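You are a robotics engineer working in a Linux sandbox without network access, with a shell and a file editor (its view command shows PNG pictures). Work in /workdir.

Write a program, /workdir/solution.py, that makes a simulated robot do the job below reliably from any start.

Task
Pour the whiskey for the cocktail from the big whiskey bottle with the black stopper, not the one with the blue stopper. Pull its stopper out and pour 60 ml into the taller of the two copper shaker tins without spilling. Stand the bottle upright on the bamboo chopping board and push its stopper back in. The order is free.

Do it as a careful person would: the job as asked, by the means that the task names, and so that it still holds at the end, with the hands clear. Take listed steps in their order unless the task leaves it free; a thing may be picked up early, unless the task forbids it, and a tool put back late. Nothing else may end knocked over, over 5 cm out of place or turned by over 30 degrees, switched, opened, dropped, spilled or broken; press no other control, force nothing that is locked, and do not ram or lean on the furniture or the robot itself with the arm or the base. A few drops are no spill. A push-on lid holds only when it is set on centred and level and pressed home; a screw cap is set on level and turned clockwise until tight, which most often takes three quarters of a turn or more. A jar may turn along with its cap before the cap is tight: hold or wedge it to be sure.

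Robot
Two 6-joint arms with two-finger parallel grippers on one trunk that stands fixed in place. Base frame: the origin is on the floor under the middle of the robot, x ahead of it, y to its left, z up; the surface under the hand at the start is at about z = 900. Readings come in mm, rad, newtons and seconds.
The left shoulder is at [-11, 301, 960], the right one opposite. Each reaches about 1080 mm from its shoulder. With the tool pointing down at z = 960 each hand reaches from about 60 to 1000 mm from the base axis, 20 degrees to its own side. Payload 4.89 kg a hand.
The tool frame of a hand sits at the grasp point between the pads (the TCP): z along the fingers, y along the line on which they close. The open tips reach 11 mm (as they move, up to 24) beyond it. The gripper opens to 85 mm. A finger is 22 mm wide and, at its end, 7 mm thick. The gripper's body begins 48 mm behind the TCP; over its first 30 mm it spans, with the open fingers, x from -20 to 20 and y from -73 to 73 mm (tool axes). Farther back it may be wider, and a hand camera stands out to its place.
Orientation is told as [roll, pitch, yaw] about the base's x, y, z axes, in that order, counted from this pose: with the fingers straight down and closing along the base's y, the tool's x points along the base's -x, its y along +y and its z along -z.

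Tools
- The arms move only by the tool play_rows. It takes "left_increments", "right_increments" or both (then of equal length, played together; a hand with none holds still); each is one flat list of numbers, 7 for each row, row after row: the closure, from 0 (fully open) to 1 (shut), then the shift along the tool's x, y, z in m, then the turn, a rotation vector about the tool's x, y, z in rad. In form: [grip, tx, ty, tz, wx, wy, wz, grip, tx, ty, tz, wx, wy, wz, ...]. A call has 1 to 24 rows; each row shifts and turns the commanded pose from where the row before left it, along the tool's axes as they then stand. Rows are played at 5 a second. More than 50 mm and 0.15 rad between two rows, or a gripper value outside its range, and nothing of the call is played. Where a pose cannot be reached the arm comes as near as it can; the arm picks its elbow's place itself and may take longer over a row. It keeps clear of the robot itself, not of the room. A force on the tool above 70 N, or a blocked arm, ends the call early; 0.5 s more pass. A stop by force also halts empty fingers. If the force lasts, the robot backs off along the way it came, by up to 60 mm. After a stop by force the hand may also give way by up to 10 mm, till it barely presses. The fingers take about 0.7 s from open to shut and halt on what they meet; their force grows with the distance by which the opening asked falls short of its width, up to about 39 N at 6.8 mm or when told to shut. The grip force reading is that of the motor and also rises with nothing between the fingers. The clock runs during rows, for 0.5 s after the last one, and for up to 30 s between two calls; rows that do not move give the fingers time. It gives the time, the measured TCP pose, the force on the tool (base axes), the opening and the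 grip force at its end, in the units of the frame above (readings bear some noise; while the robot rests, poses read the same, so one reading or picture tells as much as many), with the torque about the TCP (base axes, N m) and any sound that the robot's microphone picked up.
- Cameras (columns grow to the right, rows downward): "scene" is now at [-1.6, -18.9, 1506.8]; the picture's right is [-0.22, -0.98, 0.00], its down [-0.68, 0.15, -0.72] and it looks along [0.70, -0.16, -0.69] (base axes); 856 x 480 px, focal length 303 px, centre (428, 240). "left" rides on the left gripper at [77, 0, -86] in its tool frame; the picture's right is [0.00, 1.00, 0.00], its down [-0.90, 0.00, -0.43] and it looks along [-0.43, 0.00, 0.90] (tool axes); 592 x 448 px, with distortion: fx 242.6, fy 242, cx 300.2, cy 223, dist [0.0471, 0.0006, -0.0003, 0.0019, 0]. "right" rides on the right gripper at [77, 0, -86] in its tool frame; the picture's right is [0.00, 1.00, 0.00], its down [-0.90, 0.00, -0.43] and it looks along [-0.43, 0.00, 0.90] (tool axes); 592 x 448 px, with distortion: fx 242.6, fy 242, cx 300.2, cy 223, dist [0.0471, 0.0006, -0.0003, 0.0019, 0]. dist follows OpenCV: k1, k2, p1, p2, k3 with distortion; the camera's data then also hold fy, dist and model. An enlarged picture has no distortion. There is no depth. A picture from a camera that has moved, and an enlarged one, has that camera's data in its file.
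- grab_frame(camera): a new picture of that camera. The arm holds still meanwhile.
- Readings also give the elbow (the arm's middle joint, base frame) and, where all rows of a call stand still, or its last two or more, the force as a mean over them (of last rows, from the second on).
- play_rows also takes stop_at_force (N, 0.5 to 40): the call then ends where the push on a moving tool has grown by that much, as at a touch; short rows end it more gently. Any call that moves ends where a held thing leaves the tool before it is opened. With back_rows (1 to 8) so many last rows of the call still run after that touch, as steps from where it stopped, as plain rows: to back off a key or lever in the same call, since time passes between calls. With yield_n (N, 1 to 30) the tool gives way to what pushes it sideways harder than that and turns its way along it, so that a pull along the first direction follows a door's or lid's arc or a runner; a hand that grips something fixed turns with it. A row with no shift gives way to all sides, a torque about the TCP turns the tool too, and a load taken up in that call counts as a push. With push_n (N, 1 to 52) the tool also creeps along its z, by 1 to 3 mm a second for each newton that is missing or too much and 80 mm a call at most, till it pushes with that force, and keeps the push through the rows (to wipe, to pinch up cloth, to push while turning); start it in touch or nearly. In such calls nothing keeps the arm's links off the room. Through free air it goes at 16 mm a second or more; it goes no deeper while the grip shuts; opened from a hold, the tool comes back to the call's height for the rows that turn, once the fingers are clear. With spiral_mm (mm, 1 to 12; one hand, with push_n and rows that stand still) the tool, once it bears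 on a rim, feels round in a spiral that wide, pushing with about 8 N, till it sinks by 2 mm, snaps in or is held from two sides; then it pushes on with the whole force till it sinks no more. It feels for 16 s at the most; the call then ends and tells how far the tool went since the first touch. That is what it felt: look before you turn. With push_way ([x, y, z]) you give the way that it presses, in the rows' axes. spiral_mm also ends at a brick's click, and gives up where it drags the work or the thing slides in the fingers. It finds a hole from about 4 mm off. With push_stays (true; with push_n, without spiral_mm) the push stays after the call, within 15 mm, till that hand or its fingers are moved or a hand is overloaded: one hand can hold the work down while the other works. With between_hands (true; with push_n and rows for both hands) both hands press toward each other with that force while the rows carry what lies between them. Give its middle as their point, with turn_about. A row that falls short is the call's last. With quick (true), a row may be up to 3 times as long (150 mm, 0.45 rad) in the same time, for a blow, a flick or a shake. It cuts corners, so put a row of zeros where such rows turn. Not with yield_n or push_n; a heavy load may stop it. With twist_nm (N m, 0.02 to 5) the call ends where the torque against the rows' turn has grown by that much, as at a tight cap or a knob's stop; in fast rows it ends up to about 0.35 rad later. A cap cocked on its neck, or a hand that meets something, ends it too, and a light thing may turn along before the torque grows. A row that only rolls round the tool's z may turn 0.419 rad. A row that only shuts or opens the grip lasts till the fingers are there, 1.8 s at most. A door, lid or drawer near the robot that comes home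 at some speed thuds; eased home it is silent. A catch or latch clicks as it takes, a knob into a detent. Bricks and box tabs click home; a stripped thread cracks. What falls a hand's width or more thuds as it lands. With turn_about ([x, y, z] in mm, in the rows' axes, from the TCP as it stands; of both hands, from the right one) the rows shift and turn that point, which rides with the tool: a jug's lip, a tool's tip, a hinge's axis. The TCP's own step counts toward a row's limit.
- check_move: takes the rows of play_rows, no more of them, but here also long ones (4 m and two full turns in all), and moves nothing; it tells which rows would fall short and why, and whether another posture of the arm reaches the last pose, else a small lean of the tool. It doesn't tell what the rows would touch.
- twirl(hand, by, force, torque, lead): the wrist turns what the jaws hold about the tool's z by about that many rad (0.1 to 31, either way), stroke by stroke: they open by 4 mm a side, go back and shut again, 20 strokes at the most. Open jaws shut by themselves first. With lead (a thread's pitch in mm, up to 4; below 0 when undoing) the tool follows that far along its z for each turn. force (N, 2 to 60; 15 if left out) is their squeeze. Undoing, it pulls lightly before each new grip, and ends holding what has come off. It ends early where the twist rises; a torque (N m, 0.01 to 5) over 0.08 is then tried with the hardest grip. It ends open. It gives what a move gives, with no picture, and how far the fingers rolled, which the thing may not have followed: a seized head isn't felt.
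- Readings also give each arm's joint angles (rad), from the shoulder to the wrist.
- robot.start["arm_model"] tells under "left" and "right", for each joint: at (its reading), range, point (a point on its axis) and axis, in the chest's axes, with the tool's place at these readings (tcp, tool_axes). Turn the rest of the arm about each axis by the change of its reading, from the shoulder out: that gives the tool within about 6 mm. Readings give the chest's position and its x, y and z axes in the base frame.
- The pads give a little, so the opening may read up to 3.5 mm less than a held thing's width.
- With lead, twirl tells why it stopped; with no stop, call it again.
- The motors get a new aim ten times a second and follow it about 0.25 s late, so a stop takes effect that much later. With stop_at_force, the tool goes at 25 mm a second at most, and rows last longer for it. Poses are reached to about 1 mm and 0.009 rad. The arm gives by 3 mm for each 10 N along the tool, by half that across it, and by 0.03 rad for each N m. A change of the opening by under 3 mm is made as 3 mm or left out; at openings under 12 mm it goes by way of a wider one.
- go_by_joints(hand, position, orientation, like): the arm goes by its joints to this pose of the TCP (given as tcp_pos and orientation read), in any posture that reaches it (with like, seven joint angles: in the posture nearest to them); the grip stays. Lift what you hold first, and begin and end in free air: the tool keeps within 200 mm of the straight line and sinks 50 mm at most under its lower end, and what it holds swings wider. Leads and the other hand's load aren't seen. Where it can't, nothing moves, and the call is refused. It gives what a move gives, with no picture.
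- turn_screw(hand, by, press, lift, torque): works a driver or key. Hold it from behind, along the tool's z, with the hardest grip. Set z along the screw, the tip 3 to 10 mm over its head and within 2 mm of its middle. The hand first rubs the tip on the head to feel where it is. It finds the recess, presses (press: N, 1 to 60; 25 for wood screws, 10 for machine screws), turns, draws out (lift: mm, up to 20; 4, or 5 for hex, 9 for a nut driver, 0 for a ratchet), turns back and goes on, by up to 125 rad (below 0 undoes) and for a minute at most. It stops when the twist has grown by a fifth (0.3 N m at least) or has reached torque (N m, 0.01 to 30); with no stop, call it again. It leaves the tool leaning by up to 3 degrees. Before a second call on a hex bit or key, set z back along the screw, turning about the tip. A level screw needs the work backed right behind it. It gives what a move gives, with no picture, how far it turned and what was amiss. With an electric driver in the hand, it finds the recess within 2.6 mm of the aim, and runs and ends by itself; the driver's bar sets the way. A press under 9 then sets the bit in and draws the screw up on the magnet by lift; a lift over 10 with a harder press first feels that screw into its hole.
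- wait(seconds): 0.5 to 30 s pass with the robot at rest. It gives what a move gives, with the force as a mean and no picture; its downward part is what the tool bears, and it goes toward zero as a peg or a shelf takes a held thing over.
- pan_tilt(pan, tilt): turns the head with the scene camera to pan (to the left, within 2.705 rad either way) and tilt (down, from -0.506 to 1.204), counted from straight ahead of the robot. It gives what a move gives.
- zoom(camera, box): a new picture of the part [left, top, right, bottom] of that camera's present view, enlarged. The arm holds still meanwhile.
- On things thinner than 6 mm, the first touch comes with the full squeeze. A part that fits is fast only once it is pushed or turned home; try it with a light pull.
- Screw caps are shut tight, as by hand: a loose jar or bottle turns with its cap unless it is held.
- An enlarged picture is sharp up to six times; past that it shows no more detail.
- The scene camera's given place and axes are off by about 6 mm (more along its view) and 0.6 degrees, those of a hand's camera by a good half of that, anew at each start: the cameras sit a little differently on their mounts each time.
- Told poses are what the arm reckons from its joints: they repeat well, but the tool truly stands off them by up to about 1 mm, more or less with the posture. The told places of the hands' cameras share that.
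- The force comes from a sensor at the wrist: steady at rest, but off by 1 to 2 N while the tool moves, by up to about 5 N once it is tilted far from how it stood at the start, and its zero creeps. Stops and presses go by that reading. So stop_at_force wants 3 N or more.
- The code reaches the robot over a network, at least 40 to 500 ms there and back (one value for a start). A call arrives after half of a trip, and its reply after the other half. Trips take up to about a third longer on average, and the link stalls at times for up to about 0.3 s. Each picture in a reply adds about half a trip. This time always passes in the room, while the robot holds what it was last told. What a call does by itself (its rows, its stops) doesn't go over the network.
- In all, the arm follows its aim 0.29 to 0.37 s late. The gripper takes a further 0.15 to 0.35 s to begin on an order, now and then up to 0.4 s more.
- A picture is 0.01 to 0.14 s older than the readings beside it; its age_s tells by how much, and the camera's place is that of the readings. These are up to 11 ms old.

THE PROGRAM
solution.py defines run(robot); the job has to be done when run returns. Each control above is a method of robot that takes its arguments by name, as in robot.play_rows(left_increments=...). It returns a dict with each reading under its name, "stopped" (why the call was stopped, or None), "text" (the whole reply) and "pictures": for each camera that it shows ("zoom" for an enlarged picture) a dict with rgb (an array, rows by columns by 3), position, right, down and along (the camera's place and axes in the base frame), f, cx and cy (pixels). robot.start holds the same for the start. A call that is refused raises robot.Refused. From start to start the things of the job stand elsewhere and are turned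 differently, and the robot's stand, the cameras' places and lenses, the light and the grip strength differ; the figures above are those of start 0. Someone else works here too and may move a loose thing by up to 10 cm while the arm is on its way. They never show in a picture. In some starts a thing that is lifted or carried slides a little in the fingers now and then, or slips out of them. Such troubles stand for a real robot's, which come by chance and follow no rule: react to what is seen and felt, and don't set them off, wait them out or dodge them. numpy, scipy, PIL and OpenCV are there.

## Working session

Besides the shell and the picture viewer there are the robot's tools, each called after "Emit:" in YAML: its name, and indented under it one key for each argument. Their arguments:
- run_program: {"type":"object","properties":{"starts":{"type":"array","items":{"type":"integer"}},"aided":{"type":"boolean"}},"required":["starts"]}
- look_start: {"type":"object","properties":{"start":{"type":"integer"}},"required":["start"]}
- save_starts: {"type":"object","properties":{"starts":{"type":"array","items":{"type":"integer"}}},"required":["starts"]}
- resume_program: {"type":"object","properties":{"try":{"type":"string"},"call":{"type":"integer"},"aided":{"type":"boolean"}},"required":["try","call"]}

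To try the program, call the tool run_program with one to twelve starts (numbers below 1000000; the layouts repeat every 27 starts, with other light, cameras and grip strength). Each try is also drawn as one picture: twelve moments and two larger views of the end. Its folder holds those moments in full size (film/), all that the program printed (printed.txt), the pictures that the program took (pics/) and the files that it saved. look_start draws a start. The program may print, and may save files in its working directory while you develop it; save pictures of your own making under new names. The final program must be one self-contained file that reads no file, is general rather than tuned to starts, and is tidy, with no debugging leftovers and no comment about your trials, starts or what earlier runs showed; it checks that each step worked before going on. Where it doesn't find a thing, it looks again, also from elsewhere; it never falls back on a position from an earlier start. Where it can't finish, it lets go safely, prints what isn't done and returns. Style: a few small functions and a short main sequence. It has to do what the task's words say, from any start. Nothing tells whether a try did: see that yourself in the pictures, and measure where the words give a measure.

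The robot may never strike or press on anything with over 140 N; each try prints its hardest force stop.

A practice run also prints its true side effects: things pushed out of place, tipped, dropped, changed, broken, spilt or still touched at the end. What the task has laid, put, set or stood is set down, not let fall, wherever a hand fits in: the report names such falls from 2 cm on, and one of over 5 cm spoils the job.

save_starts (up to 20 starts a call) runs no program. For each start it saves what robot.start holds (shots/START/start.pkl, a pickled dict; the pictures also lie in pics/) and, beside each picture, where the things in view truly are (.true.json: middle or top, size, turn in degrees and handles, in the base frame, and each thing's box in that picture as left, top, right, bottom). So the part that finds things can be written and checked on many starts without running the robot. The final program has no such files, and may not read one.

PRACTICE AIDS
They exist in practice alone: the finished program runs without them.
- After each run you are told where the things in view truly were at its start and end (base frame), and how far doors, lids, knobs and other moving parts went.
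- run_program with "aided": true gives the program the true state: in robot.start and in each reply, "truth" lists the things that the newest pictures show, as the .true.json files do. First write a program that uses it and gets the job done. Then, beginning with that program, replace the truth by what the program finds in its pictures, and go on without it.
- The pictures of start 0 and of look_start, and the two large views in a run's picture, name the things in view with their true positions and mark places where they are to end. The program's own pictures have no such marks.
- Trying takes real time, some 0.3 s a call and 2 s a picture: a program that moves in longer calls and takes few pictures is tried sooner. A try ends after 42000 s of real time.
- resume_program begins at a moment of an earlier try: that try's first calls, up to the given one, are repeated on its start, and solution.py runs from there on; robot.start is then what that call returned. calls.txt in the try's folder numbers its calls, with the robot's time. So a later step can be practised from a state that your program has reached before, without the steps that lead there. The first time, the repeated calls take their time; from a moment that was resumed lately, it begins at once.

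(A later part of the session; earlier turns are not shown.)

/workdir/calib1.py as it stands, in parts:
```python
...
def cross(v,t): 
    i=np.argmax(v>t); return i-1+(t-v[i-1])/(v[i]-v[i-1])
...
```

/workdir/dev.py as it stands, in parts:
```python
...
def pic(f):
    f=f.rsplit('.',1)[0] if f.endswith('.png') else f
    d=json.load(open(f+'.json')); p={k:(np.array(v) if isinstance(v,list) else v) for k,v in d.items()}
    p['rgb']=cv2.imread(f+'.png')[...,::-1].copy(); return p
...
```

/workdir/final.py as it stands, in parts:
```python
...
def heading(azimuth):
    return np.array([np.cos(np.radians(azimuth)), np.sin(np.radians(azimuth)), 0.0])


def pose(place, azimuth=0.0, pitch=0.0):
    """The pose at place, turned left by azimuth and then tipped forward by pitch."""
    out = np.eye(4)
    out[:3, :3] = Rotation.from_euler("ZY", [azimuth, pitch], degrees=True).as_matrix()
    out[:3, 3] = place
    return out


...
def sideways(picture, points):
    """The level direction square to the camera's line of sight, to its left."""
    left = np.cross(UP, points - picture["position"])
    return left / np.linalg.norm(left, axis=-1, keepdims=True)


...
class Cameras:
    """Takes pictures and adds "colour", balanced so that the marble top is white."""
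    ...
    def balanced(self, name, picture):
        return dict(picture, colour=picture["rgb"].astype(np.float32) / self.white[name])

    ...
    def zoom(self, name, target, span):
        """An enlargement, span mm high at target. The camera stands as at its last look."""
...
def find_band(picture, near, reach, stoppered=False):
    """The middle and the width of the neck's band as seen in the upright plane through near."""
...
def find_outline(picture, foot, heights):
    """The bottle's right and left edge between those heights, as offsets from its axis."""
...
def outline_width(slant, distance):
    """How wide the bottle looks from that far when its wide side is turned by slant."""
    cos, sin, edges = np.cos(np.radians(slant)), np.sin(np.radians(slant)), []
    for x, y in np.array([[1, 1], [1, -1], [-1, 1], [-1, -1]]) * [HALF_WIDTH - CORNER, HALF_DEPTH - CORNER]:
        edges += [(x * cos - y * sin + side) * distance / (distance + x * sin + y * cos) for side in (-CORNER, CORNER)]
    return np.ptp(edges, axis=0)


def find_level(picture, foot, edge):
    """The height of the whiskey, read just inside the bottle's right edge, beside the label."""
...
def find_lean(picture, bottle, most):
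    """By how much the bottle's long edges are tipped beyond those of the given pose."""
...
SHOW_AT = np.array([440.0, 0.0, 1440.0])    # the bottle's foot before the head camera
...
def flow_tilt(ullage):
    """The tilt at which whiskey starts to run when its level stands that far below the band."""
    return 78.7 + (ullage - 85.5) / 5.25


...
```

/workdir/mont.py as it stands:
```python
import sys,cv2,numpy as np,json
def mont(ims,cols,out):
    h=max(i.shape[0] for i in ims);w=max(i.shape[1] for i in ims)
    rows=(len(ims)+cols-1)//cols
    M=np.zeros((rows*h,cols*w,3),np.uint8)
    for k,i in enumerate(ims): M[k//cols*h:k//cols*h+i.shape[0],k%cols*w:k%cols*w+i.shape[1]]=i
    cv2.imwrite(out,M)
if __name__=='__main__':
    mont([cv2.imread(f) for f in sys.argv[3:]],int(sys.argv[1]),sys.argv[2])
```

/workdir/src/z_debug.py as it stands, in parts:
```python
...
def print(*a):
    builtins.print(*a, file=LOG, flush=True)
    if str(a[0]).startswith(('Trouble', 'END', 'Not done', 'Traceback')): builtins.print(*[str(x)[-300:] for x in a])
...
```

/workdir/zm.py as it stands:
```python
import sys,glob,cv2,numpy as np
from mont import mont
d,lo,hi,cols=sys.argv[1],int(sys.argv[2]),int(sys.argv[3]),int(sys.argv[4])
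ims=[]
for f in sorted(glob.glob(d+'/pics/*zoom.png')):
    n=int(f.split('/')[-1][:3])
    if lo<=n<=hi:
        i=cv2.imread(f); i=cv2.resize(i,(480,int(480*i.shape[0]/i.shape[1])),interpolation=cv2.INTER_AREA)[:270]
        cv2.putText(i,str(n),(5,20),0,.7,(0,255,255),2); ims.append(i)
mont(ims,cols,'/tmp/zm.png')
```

View /tmp/zm.png

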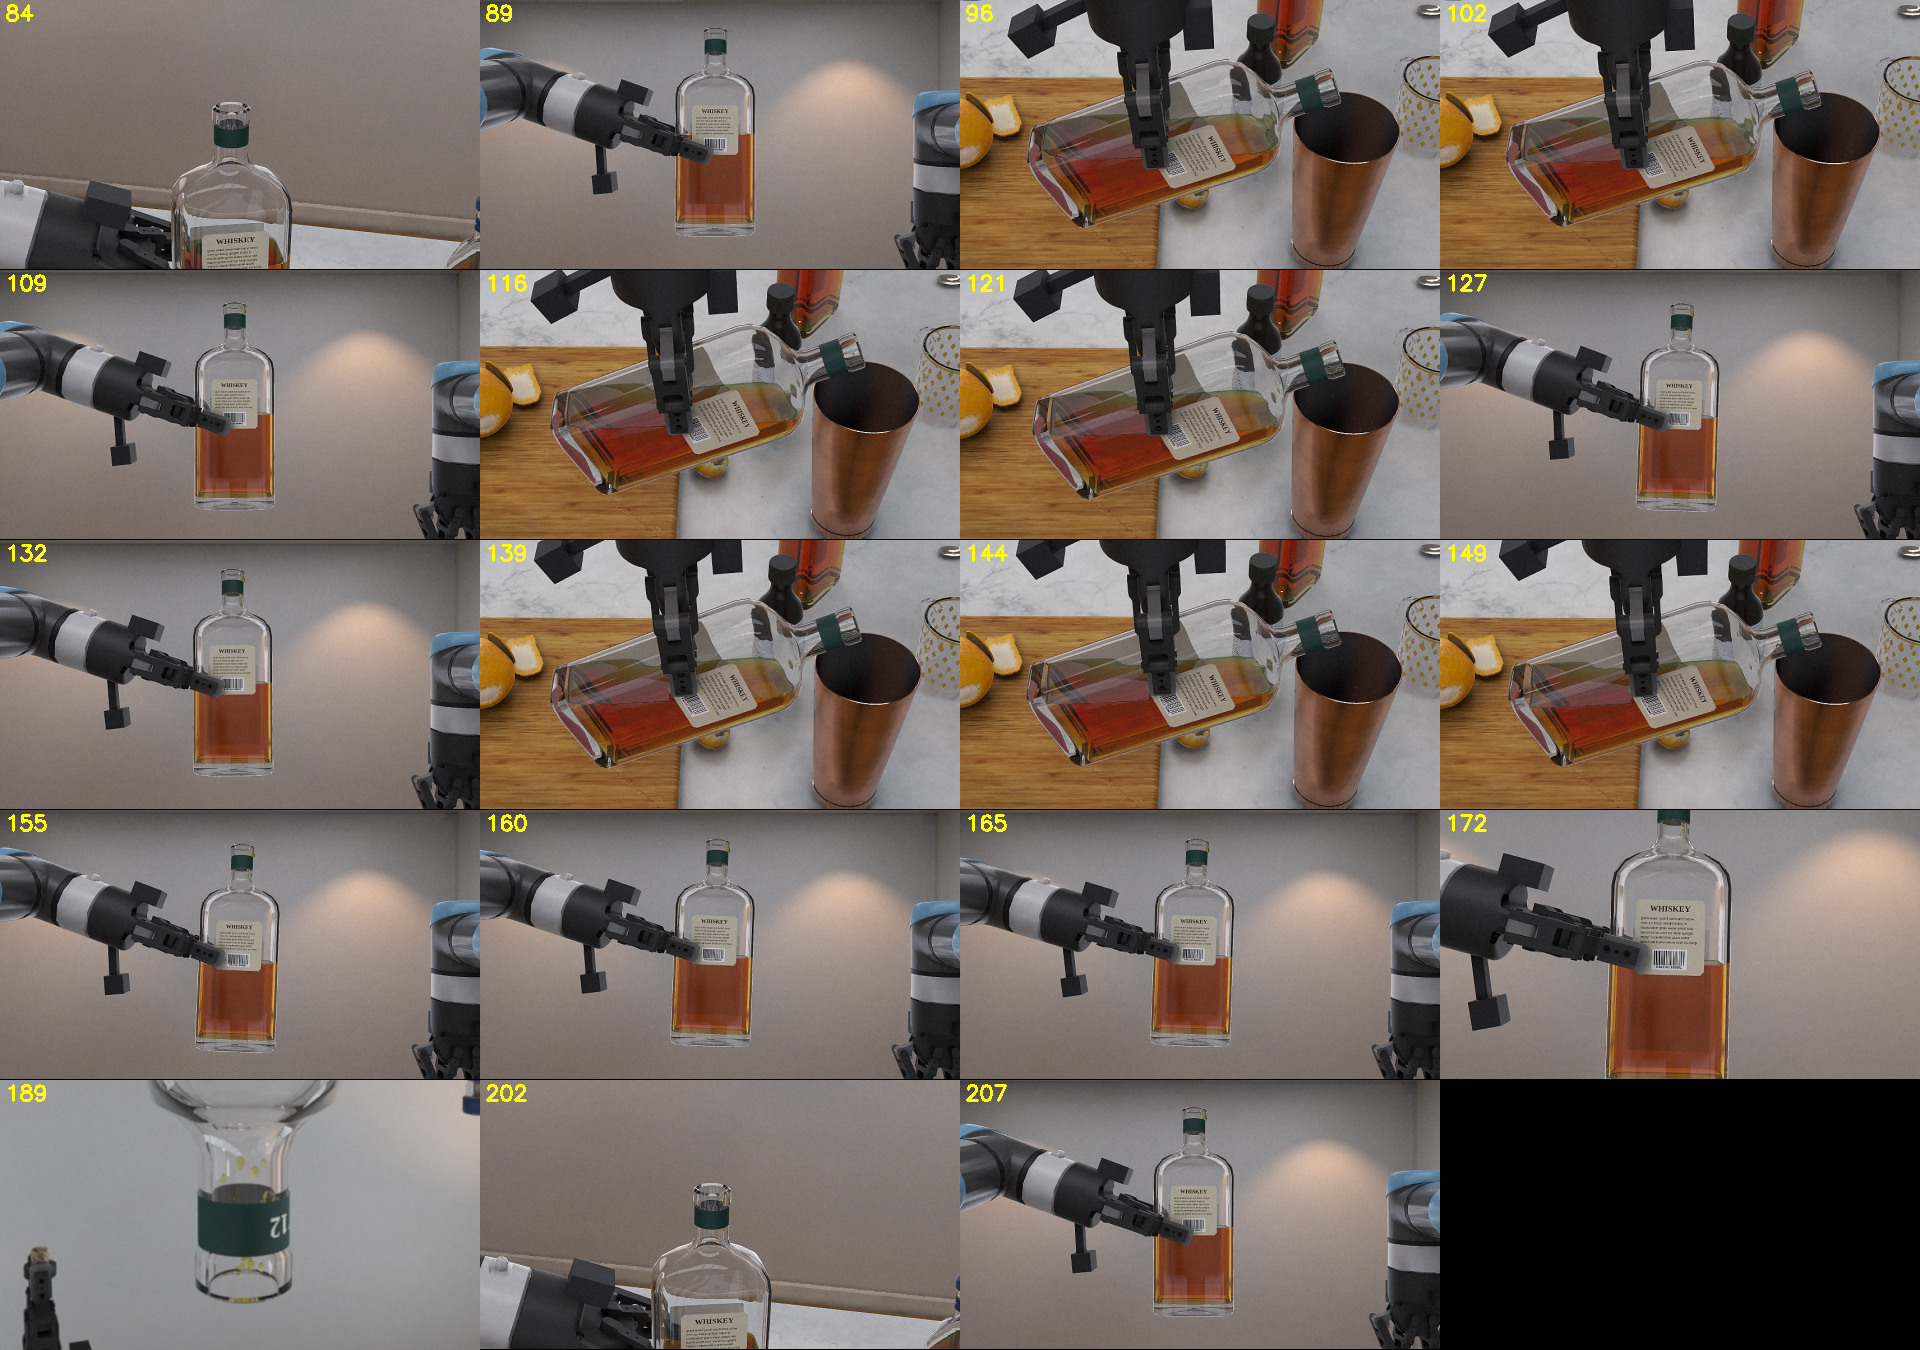

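```bash
cd /workdir; cat > offline.py <<'E'
import sys,glob,re
from dev import pic,np
import final as S
np.set_printoptions(precision=1,suppress=True,legacy='1.25')
def go(d,tin):
    class R: start={'pictures':{n:pic(f'{d}/pics/000_{n}') for n in ('scene','left','right')}}
    cam=S.Cameras(R); scale=None; full=None
    for f in sorted(glob.glob(d+'/pics/*zoom.png')):
        p=cam.balanced('scene',pic(f)); n=f.split('/')[-1][:3]
        if np.linalg.norm(p['position']-[0,0,1520])>120: continue
        u=np.array([p['rgb'].shape[1]/2-p['cx'],p['rgb'].shape[0]/2-p['cy']])/p['f']; ray=p['along']+u[0]*p['right']+u[1]*p['down']
        try:
            if abs(ray[2])<.2 and p['f']<700 and abs(ray[1])<.1 and ray[2]>0.05:
                foot=S.SHOW_AT.copy(); neck=foot+S.UP*S.BAND_Z
                band=S.find_band(p,neck+np.cross(S.UP,S.sideways(p,neck))*S.BAND_WIDTH/2,60)[0]
                edges=S.find_outline(p,foot,(25,60)); off=(band-foot)@S.sideways(p,foot)-edges.mean()
                scale=scale or S.outline_width(0,foot[0]-p['position'][0])/np.ptp(edges)
                ull=scale*(band[2]-S.find_level(p,foot,edges[0]+.45*off)); full=full or ull
                print(n,'show ull %.2f ml %.1f lean %.1f'%(ull,(ull-full)*4.8,np.degrees(-off/(S.BAND_Z-42))),'band',band-neck,'edges',edges,'flow %.2f'%S.flow_tilt(ull))
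            elif ray[2]<-.5 and full:
                b=S.pose(tin-S.heading(-90)*S.TIN_RADIUS+S.UP*38,-90,68)@S.pose(-S.UP*(S.MOUTH_Z-34))
                print(n,'   tilt lean %.2f'%S.find_lean(p,b,9), 'f %.0f'%p['f'])
        except Exception as e: print(n,'x',e)
go(sys.argv[1],np.array([float(sys.argv[2]),float(sys.argv[3]),1076]))
E
python3 offline.py runs/044_start213 456 -153; echo; python3 offline.py runs/044_start220 468 -236; echo; python3 offline.py runs/044_start222 477 -166
```

```text
(no output)
```

```bash
cd /workdir; python3 zm.py runs/044_start220 110 235 4; python3 tips.py 'runs/043_*'
```

```text
043_start125
      Trouble: the left hand did not get through (stopped in row 8
   u 122.4 late -0.00 want  33.0 got  32.4  true_late  0.05  pre   0.1 post   0.0  grip ('[-0.6,  0.6]', '0.6') -> ('[-0.7,  0.7]', '0.6')
   u 129.3 late  0.05 want  21.6 got  14.4  true_late  0.82  pre   0.6 post  -1.2  grip ('[-0.7,  0.7]', '0.6') -> ('[-9.2,  8. ]', '3.5')
   u 132.4 late  0.83 want   7.2 got  12.1  true_late  0.19  pre   0.3 post  -0.8  grip ('[-9.2,  8. ]', '3.5') -> ('[-12.1,   8.9]', '2.6')
043_start200
      Trouble: the bottle has slid far in the fingers
   u 109.6 late  0.00 want  33.0 got  34.6  true_late -0.14  pre   0.1 post   0.1  grip ('[-1.5,  2.5]', '0.5') -> ('[-1.3,  2.1]', '0.5')
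   u 116.9 late -0.14 want  20.5 got  18.3  true_late  0.09  pre   0.4 post  -1.1  grip ('[-1.3,  2.1]', '0.5') -> ('[-6.1,  3.7]', '-0.7')
   u 120.8 late  0.09 want   8.2 got  10.0  true_late -0.16  pre   1.1 post   0.1  grip ('[-6.1,  3.7]', '-0.7') -> ('[-12.,  13.]', '-0.1')
043_start205
      Trouble: the bottle has slid far in the fingers
   u 111.1 late -0.00 want  33.0 got  20.4  true_late  1.19  pre   0.6 post  -0.6  grip ('[2. , 9.6]', '1.2') -> ('[2. , 9.7]', '1.0')
   u 115.4 late  1.19 want  33.0 got  37.7  true_late  0.79  pre   0.3 post  -0.1  grip ('[2. , 9.7]', '1.0') -> ('[ 1.4, 17.7]', '0.7')
043_start207
   u 111.3 late  0.00 want  33.0 got  34.4  true_late -0.12  pre   0.1 post   0.1  grip ('[ 3. , -2.2]', '-0.0') -> ('[-0.1,  2.2]', '-1.2')
   u 118.7 late -0.13 want  19.5 got  19.3  true_late -0.10  pre   0.2 post   0.2  grip ('[-0.1,  2.2]', '-1.2') -> ('[-0.2,  2.2]', '-1.2')
   u 122.8 late -0.10 want   6.3 got   6.2  true_late -0.08  pre   0.4 post   0.0  grip ('[-0.2,  2.2]', '-1.2') -> ('[-1.6,  5.2]', '-1.1')
043_start59
      Trouble: the bottle has slid far in the fingers
   u 98.0 late  0.01 want  33.0 got  43.1  true_late -0.84  pre   0.0 post   0.0  grip ('[0. , 2.7]', '0.3') -> ('[-4.7,  6.9]', '-2.0')
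   u 107.2 late -0.84 want  11.7 got   9.6  true_late -0.57  pre  -1.3 post  -0.1  grip ('[-4.7,  6.9]', '-2.0') -> ('[-12.1,  19.3]', '-2.8')
      Trouble: the bottle has slid far in the fingers
   u 109.2 late -0.58 want   8.2 got   9.6  true_late -0.77  pre  -0.1 post   0.0  grip ('[0.1, 0.6]', '0.5') -> ('[0.1, 0.5]', '0.4')
043_start70
   u 121.1 late -0.00 want  33.0 got  39.0  true_late -0.51  pre  -0.3 post   0.0  grip ('[ 3. , -0.7]', '-0.4') -> ('[0.5, 3.3]', '-1.7')
   u 129.4 late -0.52 want  15.0 got  15.3  true_late -0.56  pre   0.0 post   0.0  grip ('[0.5, 3.3]', '-1.7') -> ('[-0.9,  8.9]', '-1.5')
   u 132.7 late -0.54 want   5.7 got   8.7  true_late -0.98  pre  -0.1 post   0.1  grip ('[-0.9,  8.9]', '-1.5') -> ('[-3.8, 10.8]', '-2.9')
043_start76
   u 95.6 late -0.00 want  33.0 got  38.0  true_late -0.43  pre  -0.7 post   0.1  grip ('[-0.4, -1.5]', '0.4') -> ('[-11.1,   7.7]', '-2.0')
      Trouble: the bottle has slid far in the fingers
   u 104.0 late -0.42 want  14.8 got  12.9  true_late -0.20  pre   0.2 post   0.1  grip ('[-0. ,  1.3]', '0.8') -> ('[-0.1,  1.3]', '0.9')
   u 106.7 late -0.20 want   7.9 got   3.0  true_late  0.60  pre   0.5 post  -0.4  grip ('[-0.1,  1.3]', '0.9') -> ('[-1.6,  4.7]', '0.7')
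   u 107.4 late  0.60 want   4.9 got   7.3  true_late  0.23  pre   0.0 post   0.1  grip ('[-1.6,  4.7]', '0.7') -> ('[-12.6,  13.8]', '-4.4')
043_start78
   u 102.1 late -0.00 want  33.0 got  32.6  true_late  0.03  pre   0.3 post   0.1  grip ('[-1.9, -0.7]', '0.2') -> ('[-1.9, -1. ]', '0.3')
   u 109.0 late  0.03 want  21.4 got  18.7  true_late  0.31  pre   0.4 post  -0.1  grip ('[-1.9, -1. ]', '0.3') -> ('[-1.8, -1. ]', '0.3')
   u 113.0 late  0.31 want   8.7 got   9.8  true_late  0.16  pre   0.4 post   0.0  grip ('[-1.8, -1. ]', '0.3') -> ('[-4.5,  3.2]', '0.3')
043_start83
   u 114.3 late -0.00 want  33.0 got  31.6  true_late  0.12  pre   0.4 post  -0.5  grip ('[0.2, 0.1]', '1.1') -> ('[-0. ,  0.3]', '1.1')
   u 121.1 late  0.12 want  22.4 got  28.4  true_late -0.46  pre  -0.1 post   0.1  grip ('[-0. ,  0.3]', '1.1') -> ('[-4.8,  7.1]', '-0.1')
043_start91
   u 112.3 late  0.00 want  33.0 got  37.2  true_late -0.36  pre  -0.5 post   0.1  grip ('[-2.4, -3.2]', '0.1') -> ('[-7. ,  1.1]', '0.0')
   u 120.2 late -0.36 want  16.8 got  17.8  true_late -0.46  pre  -0.9 post   0.1  grip ('[-7. ,  1.1]', '0.0') -> ('[-13.4,   6.5]', '0.4')
      Trouble: the bottle has slid far in the fingers
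043_start93
   u 110.7 late  0.00 want  33.0 got   3.0  true_late  3.47  pre  -0.2 post  -4.7  grip ('[-0.2, 10.8]', '2.3') -> ('[-8.5, 19.9]', '-1.3')
      Trouble: the bottle has slid far in the fingers
   u 111.4 late  3.46 want  33.0 got  80.8  true_late -0.08  pre  -0.5 post   0.1  grip ('[-0.1,  2.2]', '0.5') -> ('[-3.2,  9.1]', '0.4')
043_start96
   u 108.9 late  0.00 want  33.0 got  26.5  true_late  0.59  pre   0.5 post   0.0  grip ('[-0.3,  2. ]', '0.8') -> ('[-0.3,  2. ]', '0.9')
   u 114.6 late  0.58 want  27.5 got  29.1  true_late  0.43  pre   0.0 post  -0.1  grip ('[-0.3,  2. ]', '0.9') -> ('[-5.1,  5.4]', '-0.8')
   u 120.7 late  0.44 want   4.4 got   2.9  true_late  0.71  pre  -0.2 post  -2.1  grip ('[-5.1,  5.4]', '-0.8') -> ('[-11.7,   8.7]', '-2.8')
```

View /tmp/zm.png

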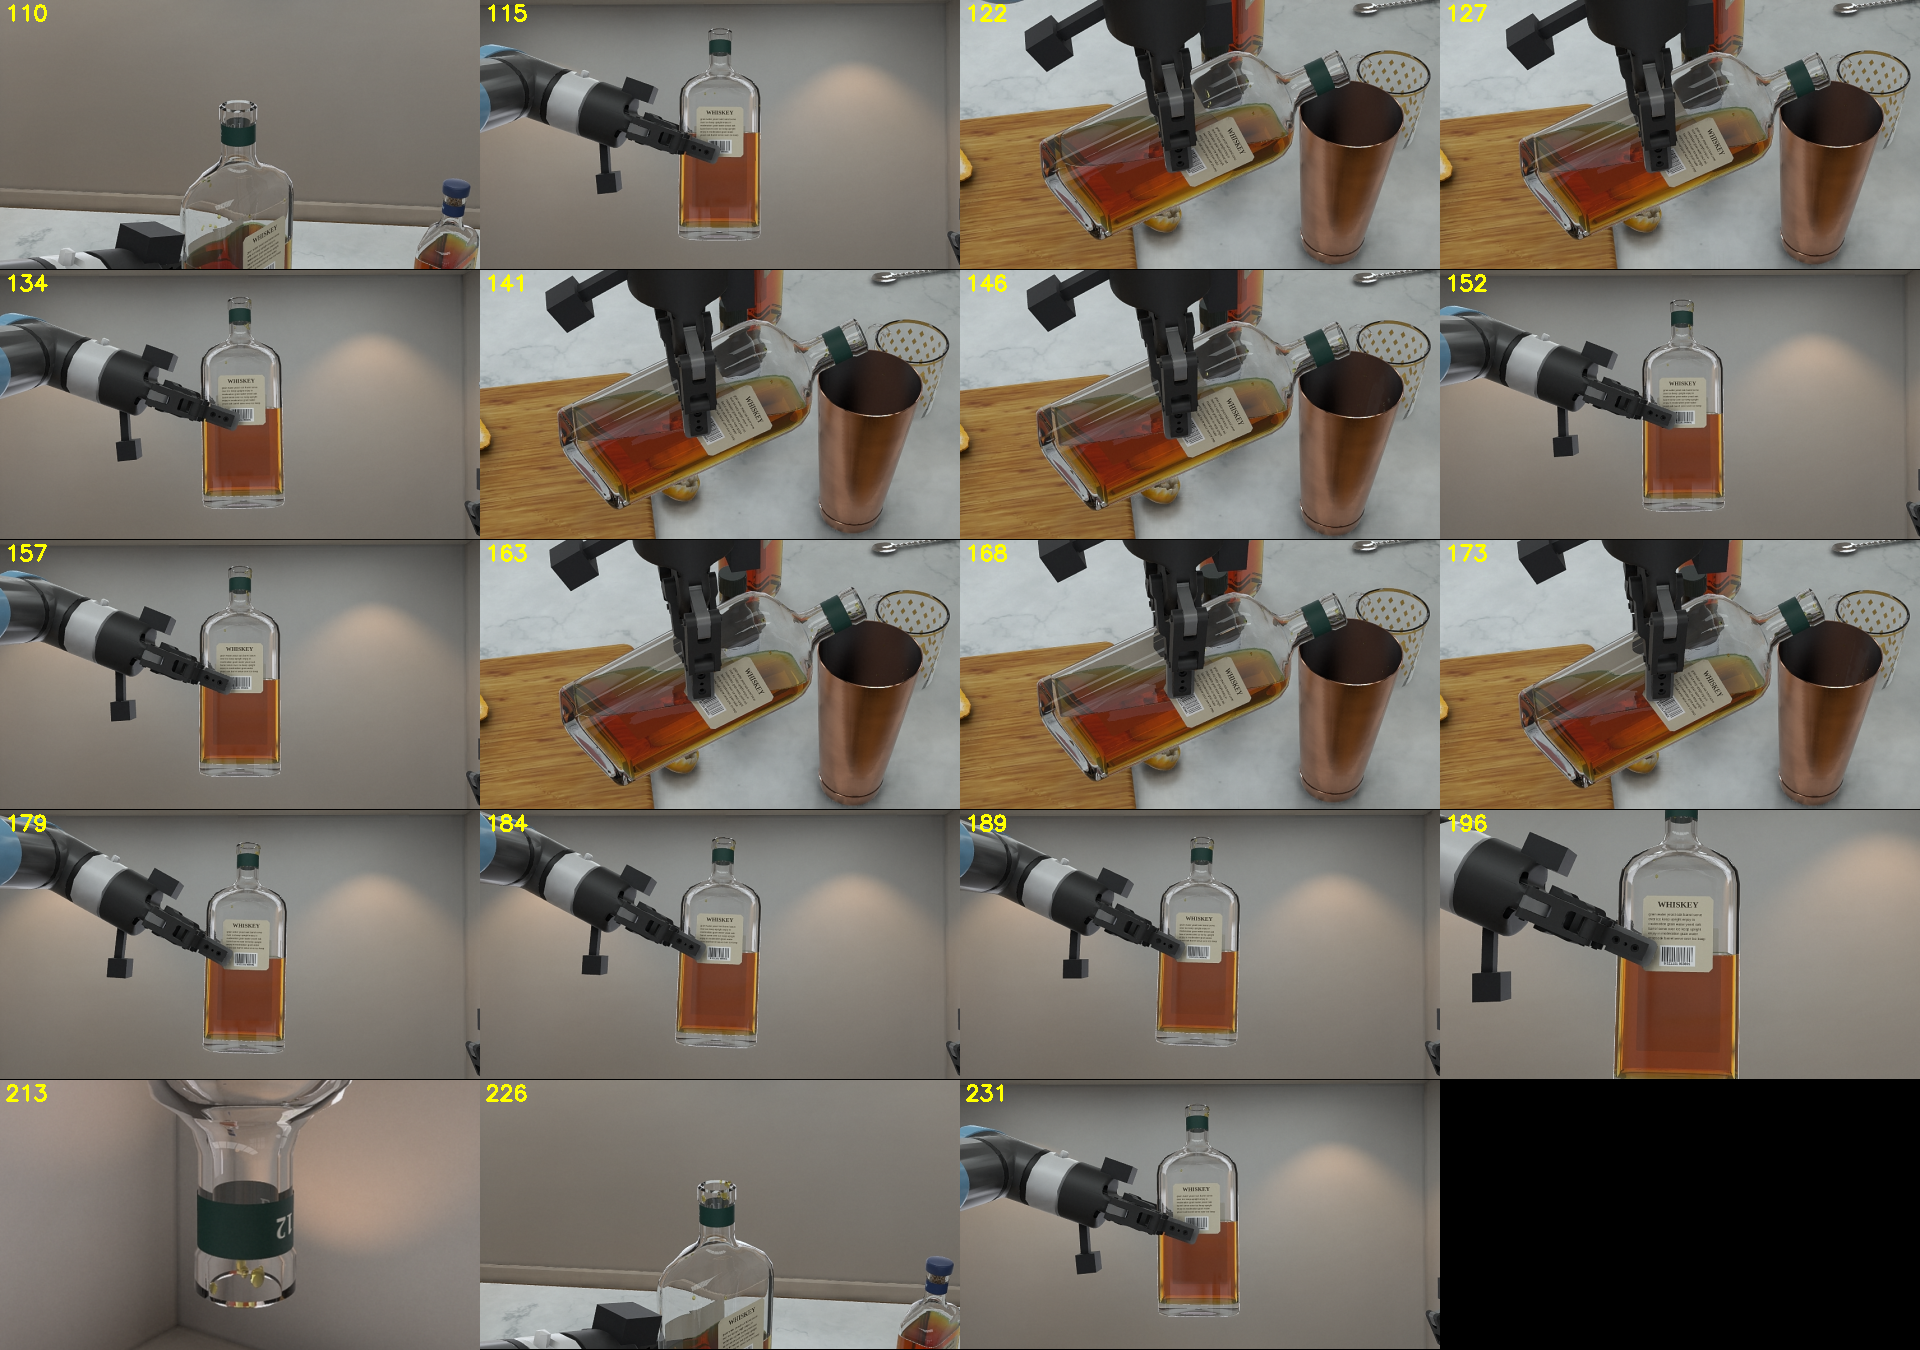

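```bash
cd /workdir; for n in 089 096 172 084; do python3 -c "
from dev import *
p=pic('runs/044_start213/pics/${n}_zoom'); print({k:v for k,v in p.items() if k!='rgb'})"; done
```

```text
{'position': array([  10.1,    0.1, 1580. ]), 'right': array([ 0., -1.,  0.]), 'down': array([-0.,  0., -1.]), 'along': array([ 1.,  0., -0.]), 'f': 591.4, 'cx': 431.6, 'cy': 219.5, 'age_s': 0.03}
{'position': array([  -1.5,   -3.2, 1503.1]), 'right': array([-0.04, -1.  ,  0.  ]), 'down': array([-0.72,  0.03, -0.69]), 'along': array([ 0.69, -0.03, -0.72]), 'f': 1296.2, 'cx': 437.8, 'cy': 310.4, 'age_s': 0.022}
{'position': array([   9.2,   -0. , 1583.1]), 'right': array([-0., -1.,  0.]), 'down': array([ 0.03,  0.  , -1.  ]), 'along': array([ 1.  , -0.  ,  0.03]), 'f': 898.3, 'cx': 428.0, 'cy': 173.6, 'age_s': 0.035}
{'position': array([  10.1,   22.5, 1544.1]), 'right': array([ 0.23, -0.97,  0.  ]), 'down': array([-0.35, -0.08, -0.93]), 'along': array([ 0.91,  0.21, -0.36]), 'f': 1158.6, 'cx': 387.8, 'cy': 241.7, 'age_s': 0.026}
```

```bash
cd /workdir; sed -i "s/ and ray\[2\]>0.05:/:/" offline.py; python3 offline.py runs/044_start213 456 -153; echo; python3 offline.py runs/044_start220 468 -236; echo; python3 offline.py runs/044_start222 477 -166
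```

```text
089 show ull 112.48 ml 0.0 lean 0.3 band [-14.2   8.7   1.2] edges [-43.4  62.9] flow 83.84
096    tilt lean -0.90 f 1296
102    tilt lean -0.10 f 1296
109 show ull 119.83 ml 35.3 lean 0.2 band [-14.2   8.8  -3.9] edges [-43.7  62.8] flow 85.24
116    tilt lean -1.50 f 1296
121    tilt lean -1.10 f 1294
127 show ull 122.60 ml 48.6 lean 1.8 band [-14.2   1.4  -5.2] edges [-45.7  60.8] flow 85.77
132 show ull 123.50 ml 52.9 lean 0.0 band [-14.2   9.7   2.2] edges [-43.5  63.1] flow 85.94
139    tilt lean -1.80 f 1294
144    tilt lean 0.10 f 1302
149    tilt lean 0.40 f 1294
155 show ull 127.80 ml 73.6 lean 2.2 band [-14.2  -2.4  -6.8] edges [-48.4  58.3] flow 86.76
160 show ull 128.09 ml 74.9 lean 2.2 band [-14.2   4.2   0.4] edges [-41.5  65.2] flow 86.81
165 show ull 128.16 ml 75.3 lean 2.1 band [-14.2   5.1   0.4] edges [-41.2  65.3] flow 86.83
207 show ull 130.09 ml 84.5 lean 0.4 band [-14.3   5.7   0.9] edges [-46.3  60.3] flow 87.19

115 show ull 108.10 ml 0.0 lean 0.3 band [-14.2   1.6   0.2] edges [-51.3  56.4] flow 83.00
122    tilt lean -0.70 f 1327
127    tilt lean 0.10 f 1327
134 show ull 117.08 ml 43.1 lean -1.3 band [-14.2   0.7   3. ] edges [-58.   50.7] flow 84.71
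141    tilt lean -0.90 f 1327
146    tilt lean 0.30 f 1336
152 show ull 120.43 ml 59.2 lean -0.5 band [-14.2  -1.2   0. ] edges [-56.9  51.1] flow 85.35
157 show ull 120.01 ml 57.2 lean 0.1 band [-14.3   1.9   4.4] edges [-52.   56.2] flow 85.27
163    tilt lean -3.60 f 1336
168    tilt lean -0.30 f 1330
173    tilt lean -4.20 f 1336
179 show ull 122.44 ml 68.8 lean 1.2 band [-14.2  -8.8  -3.5] edges [-58.7  49.5] flow 85.74
184 show ull 121.84 ml 66.0 lean 2.2 band [-14.2  -2.    3. ] edges [-48.7  59.8] flow 85.62
189 show ull 121.45 ml 64.1 lean 1.7 band [-14.2  -1.    3.8] edges [-49.2  59.1] flow 85.55
231 show ull 124.05 ml 76.6 lean -0.4 band [-14.3   4.2   4.7] edges [-51.3  57. ] flow 86.04

085 show ull 101.56 ml 0.0 lean 0.5 band [-14.3  -4.7 -18.9] edges [-57.6  51.7] flow 81.76
090 show ull 101.89 ml 1.6 lean 0.0 band [-14.3  -3.3   1.5] edges [-57.9  51.7] flow 81.82
135 x the whiskey's level is not to be seen
140 show ull 102.39 ml 4.0 lean 0.6 band [-14.2  -6.4   1.6] edges [-59.2  50.3] flow 81.92
182 show ull 102.25 ml 3.3 lean 1.1 band [-14.2  -8.   -4.1] edges [-59.3  50.4] flow 81.89
188    tilt lean -0.90 f 1339
193    tilt lean -0.10 f 1339
199 show ull 107.40 ml 28.1 lean -0.4 band [-14.2  -7.5  -2.4] edges [-63.5  45.6] flow 82.87
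204 show ull 107.38 ml 28.0 lean 0.0 band [-14.2  -4.5   1.9] edges [-59.2  50.4] flow 82.87
210    tilt lean -0.20 f 1329
215    tilt lean 0.00 f 1339
221 show ull 112.43 ml 52.2 lean -5.9 band [-14.3  -0.9  -5.1] edges [-76.8  35.2] flow 83.83
226 show ull 113.09 ml 55.4 lean 0.1 band [-14.3  -5.5   1.8] edges [-59.9  49.3] flow 83.96
267 show ull 111.99 ml 50.1 lean 0.6 band [-14.3  -8.9  -0. ] edges [-61.6  47.5] flow 83.75
273    tilt lean 0.40 f 1329
278    tilt lean 0.40 f 1329
284 show ull 115.75 ml 68.1 lean -1.2 band [-14.2  -8.4  -0.2] edges [-67.2  42.7] flow 84.46
289 show ull 115.96 ml 69.1 lean -0.0 band [-14.2  -4.5   3.7] edges [-59.1  50.1] flow 84.50
```

```bash
cd /workdir; cat runs/044_start213/pics/207_zoom.json; echo; cat runs/044_start213/pics/089_zoom.json; echo; python3 - <<'E'
import cv2,numpy as np
from mont import mont
ims=[]
for d,ns in (('213',['089','109','132','165','207']),('220',['115','134','157','189','231']),('222',['090','204','226','267','289'])):
    for n in ns:
        i=cv2.imread(f'runs/044_start{d}/pics/{n}_zoom.png')[150:330,400:520]
        i=cv2.resize(i,None,fx=3,fy=3,interpolation=cv2.INTER_CUBIC); cv2.putText(i,d+' '+n,(5,20),0,.7,(0,255,255),2); ims.append(i)
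mont(ims,5,'/tmp/lv.png')
E
```

```text
{"position": [10.0, -0.1, 1580.1], "right": [-0.0012, -1.0, 0.0], "down": [0.0006, 0.0, -1.0], "along": [1.0, -0.0012, 0.0006], "f": 588.9, "cx": 426.2, "cy": 216.9, "age_s": 0.047}
{"position": [10.1, 0.1, 1580.0], "right": [0.0005, -1.0, 0.0], "down": [-0.0006, 0.0, -1.0], "along": [1.0, 0.0005, -0.0006], "f": 591.4, "cx": 431.6, "cy": 219.5, "age_s": 0.03}
```

View /tmp/lv.png

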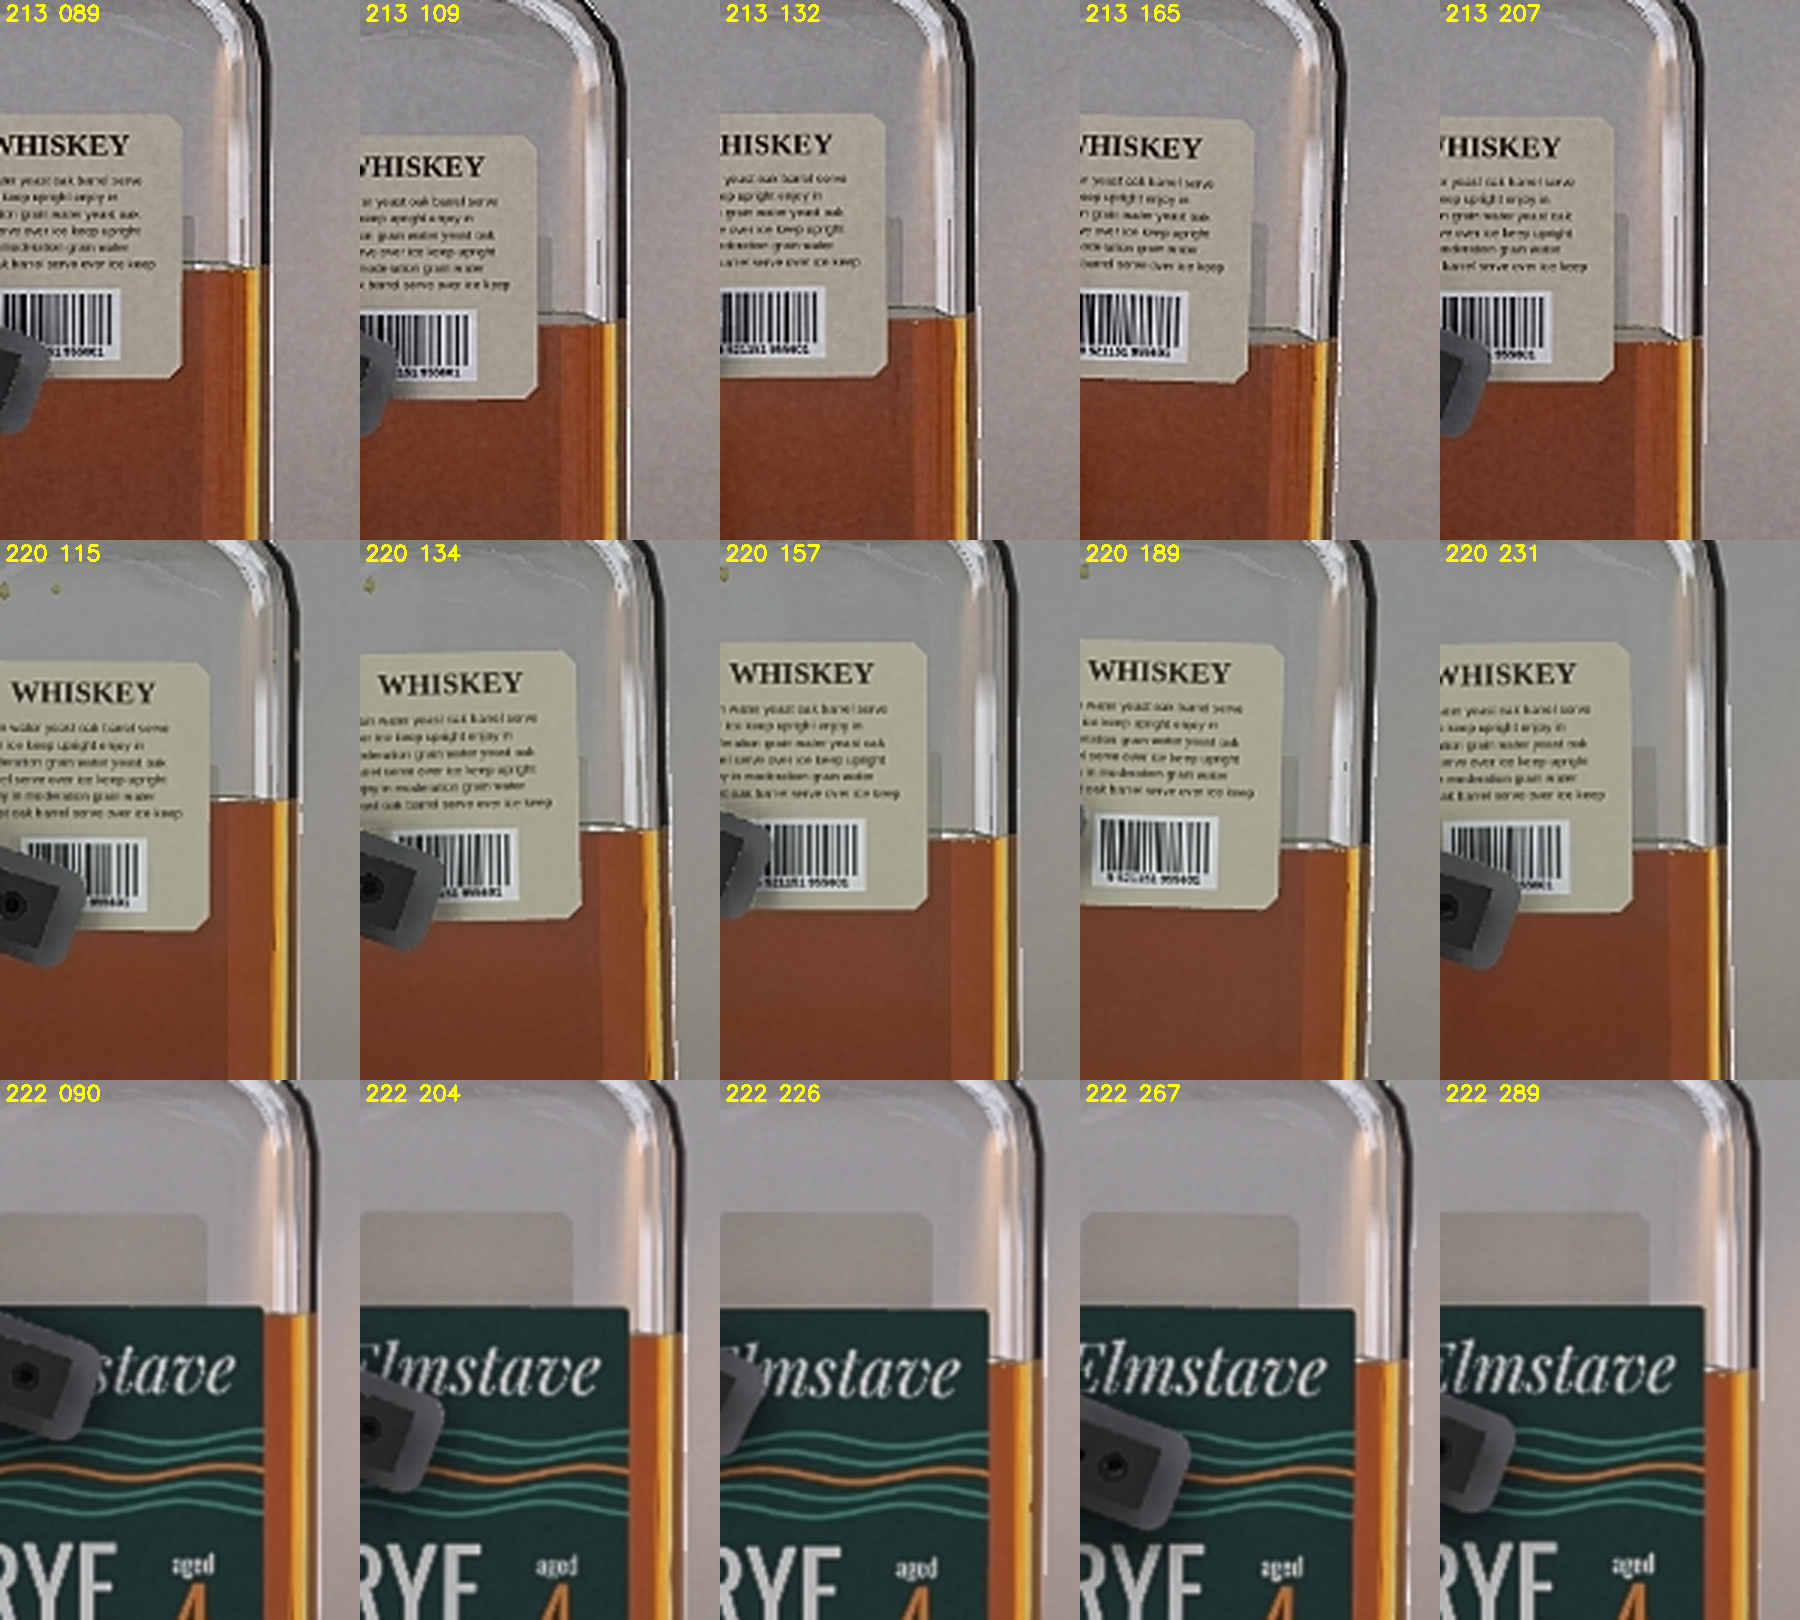

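```bash
cd /workdir; cat > sens.py <<'E'
import sys,glob
from dev import pic,np
import final as S
np.set_printoptions(precision=2,suppress=True,legacy='1.25',linewidth=200)
for d,ns in (('213',['089','109','132','165','207']),('220',['115','134','157','189','231']),('222',['090','204','226','267','289'])):
    d='runs/044_start'+d
    class R: start={'pictures':{n:pic(f'{d}/pics/000_{n}') for n in ('scene','left','right')}}
    cam=S.Cameras(R)
    for n in ns:
        p=cam.balanced('scene',pic(f'{d}/pics/{n}_zoom')); B=[];L=[]
        for o in ([0,0,0],[0,.7,.4],[0,-1.1,-.9],[1,1.5,-1.5],[-1,.2,1.2]):
            foot=S.SHOW_AT+o; neck=foot+S.UP*S.BAND_Z
            band=S.find_band(p,neck+np.cross(S.UP,S.sideways(p,neck))*S.BAND_WIDTH/2,60)[0]
            edges=S.find_outline(p,foot,(25,60)); off=(band-foot)@S.sideways(p,foot)-edges.mean()
            B.append(band[2]);L.append(S.find_level(p,foot,edges[0]+.45*off))
        print(d[-3:],n,np.array(B),np.array(L),np.array(B)-L)
E
python3 sens.py; python3 - <<'E'
import cv2,numpy as np
from mont import mont
ims=[]
for d,ns in (('213',['089','109','132','165','207']),('220',['115','134','157','189','231']),('222',['090','204','226','267','289'])):
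    for n in ns:
        i=cv2.imread(f'/workdir/runs/044_start{d}/pics/{n}_zoom.png')[40:130,385:475]
        i=cv2.resize(i,None,fx=4,fy=4,interpolation=cv2.INTER_CUBIC); cv2.putText(i,d+' '+n,(5,20),0,.7,(0,255,255),2); ims.append(i)
mont(ims,5,'/tmp/lv.png')
E
```

```text
213 089 [1677.72 1677.7  1677.71 1677.94 1677.47] [1566.44 1566.44 1566.43 1566.39 1566.46] [111.28 111.26 111.28 111.55 111.01]
213 109 [1672.59 1672.58 1672.62 1672.83 1672.38] [1554.05 1554.05 1554.04 1553.96 1554.1 ] [118.55 118.54 118.58 118.86 118.28]
213 132 [1678.74 1678.72 1678.73 1678.96 1678.49] [1556.57 1556.57 1556.59 1556.49 1556.64] [122.17 122.15 122.15 122.47 121.85]
213 165 [1676.94 1676.95 1676.94 1677.17 1676.7 ] [1550.15 1550.14 1550.15 1550.06 1550.21] [126.79 126.81 126.78 127.11 126.49]
213 207 [1677.43 1677.43 1677.42 1677.66 1677.2 ] [1548.73 1548.71 1548.74 1548.64 1548.79] [128.7  128.72 128.68 129.02 128.41]
220 115 [1676.72 1676.7  1676.71 1676.95 1676.47] [1568.35 1568.34 1568.35 1568.32 1568.37] [108.37 108.36 108.35 108.63 108.09]
220 134 [1679.53 1679.53 1679.53 1679.77 1679.28] [1562.16 1562.15 1562.17 1562.11 1562.2 ] [117.37 117.37 117.36 117.66 117.08]
220 157 [1680.88 1680.89 1680.89 1681.13 1680.63] [1560.58 1560.58 1560.59 1560.53 1560.63] [120.31 120.31 120.3  120.61 120.  ]
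220 189 [1680.33 1680.34 1680.34 1680.59 1680.1 ] [1558.57 1558.57 1558.58 1558.52 1558.63] [121.76 121.77 121.76 122.07 121.48]
220 231 [1681.2  1681.19 1681.2  1681.43 1680.96] [1556.84 1556.82 1556.84 1556.77 1556.89] [124.36 124.36 124.36 124.66 124.06]
222 090 [1677.95 1677.96 1677.96 1678.17 1677.72] [1574.31 1574.31 1574.31 1574.3  1574.32] [103.64 103.65 103.65 103.88 103.4 ]
222 204 [1678.45 1678.45 1678.44 1678.66 1678.21] [1569.22 1569.22 1569.22 1569.19 1569.25] [109.23 109.23 109.22 109.48 108.96]
222 226 [1678.26 1678.26 1678.27 1678.51 1678.03] [1563.22 1563.22 1563.23 1563.17 1563.25] [115.04 115.05 115.04 115.35 114.78]
222 267 [1676.5  1676.5  1676.5  1676.73 1676.26] [1562.58 1562.58 1562.58 1562.52 1562.62] [113.92 113.92 113.91 114.21 113.64]
222 289 [1680.18 1680.19 1680.18 1680.43 1679.95] [1562.23 1562.22 1562.23 1562.17 1562.27] [117.96 117.97 117.95 118.26 117.68]
```

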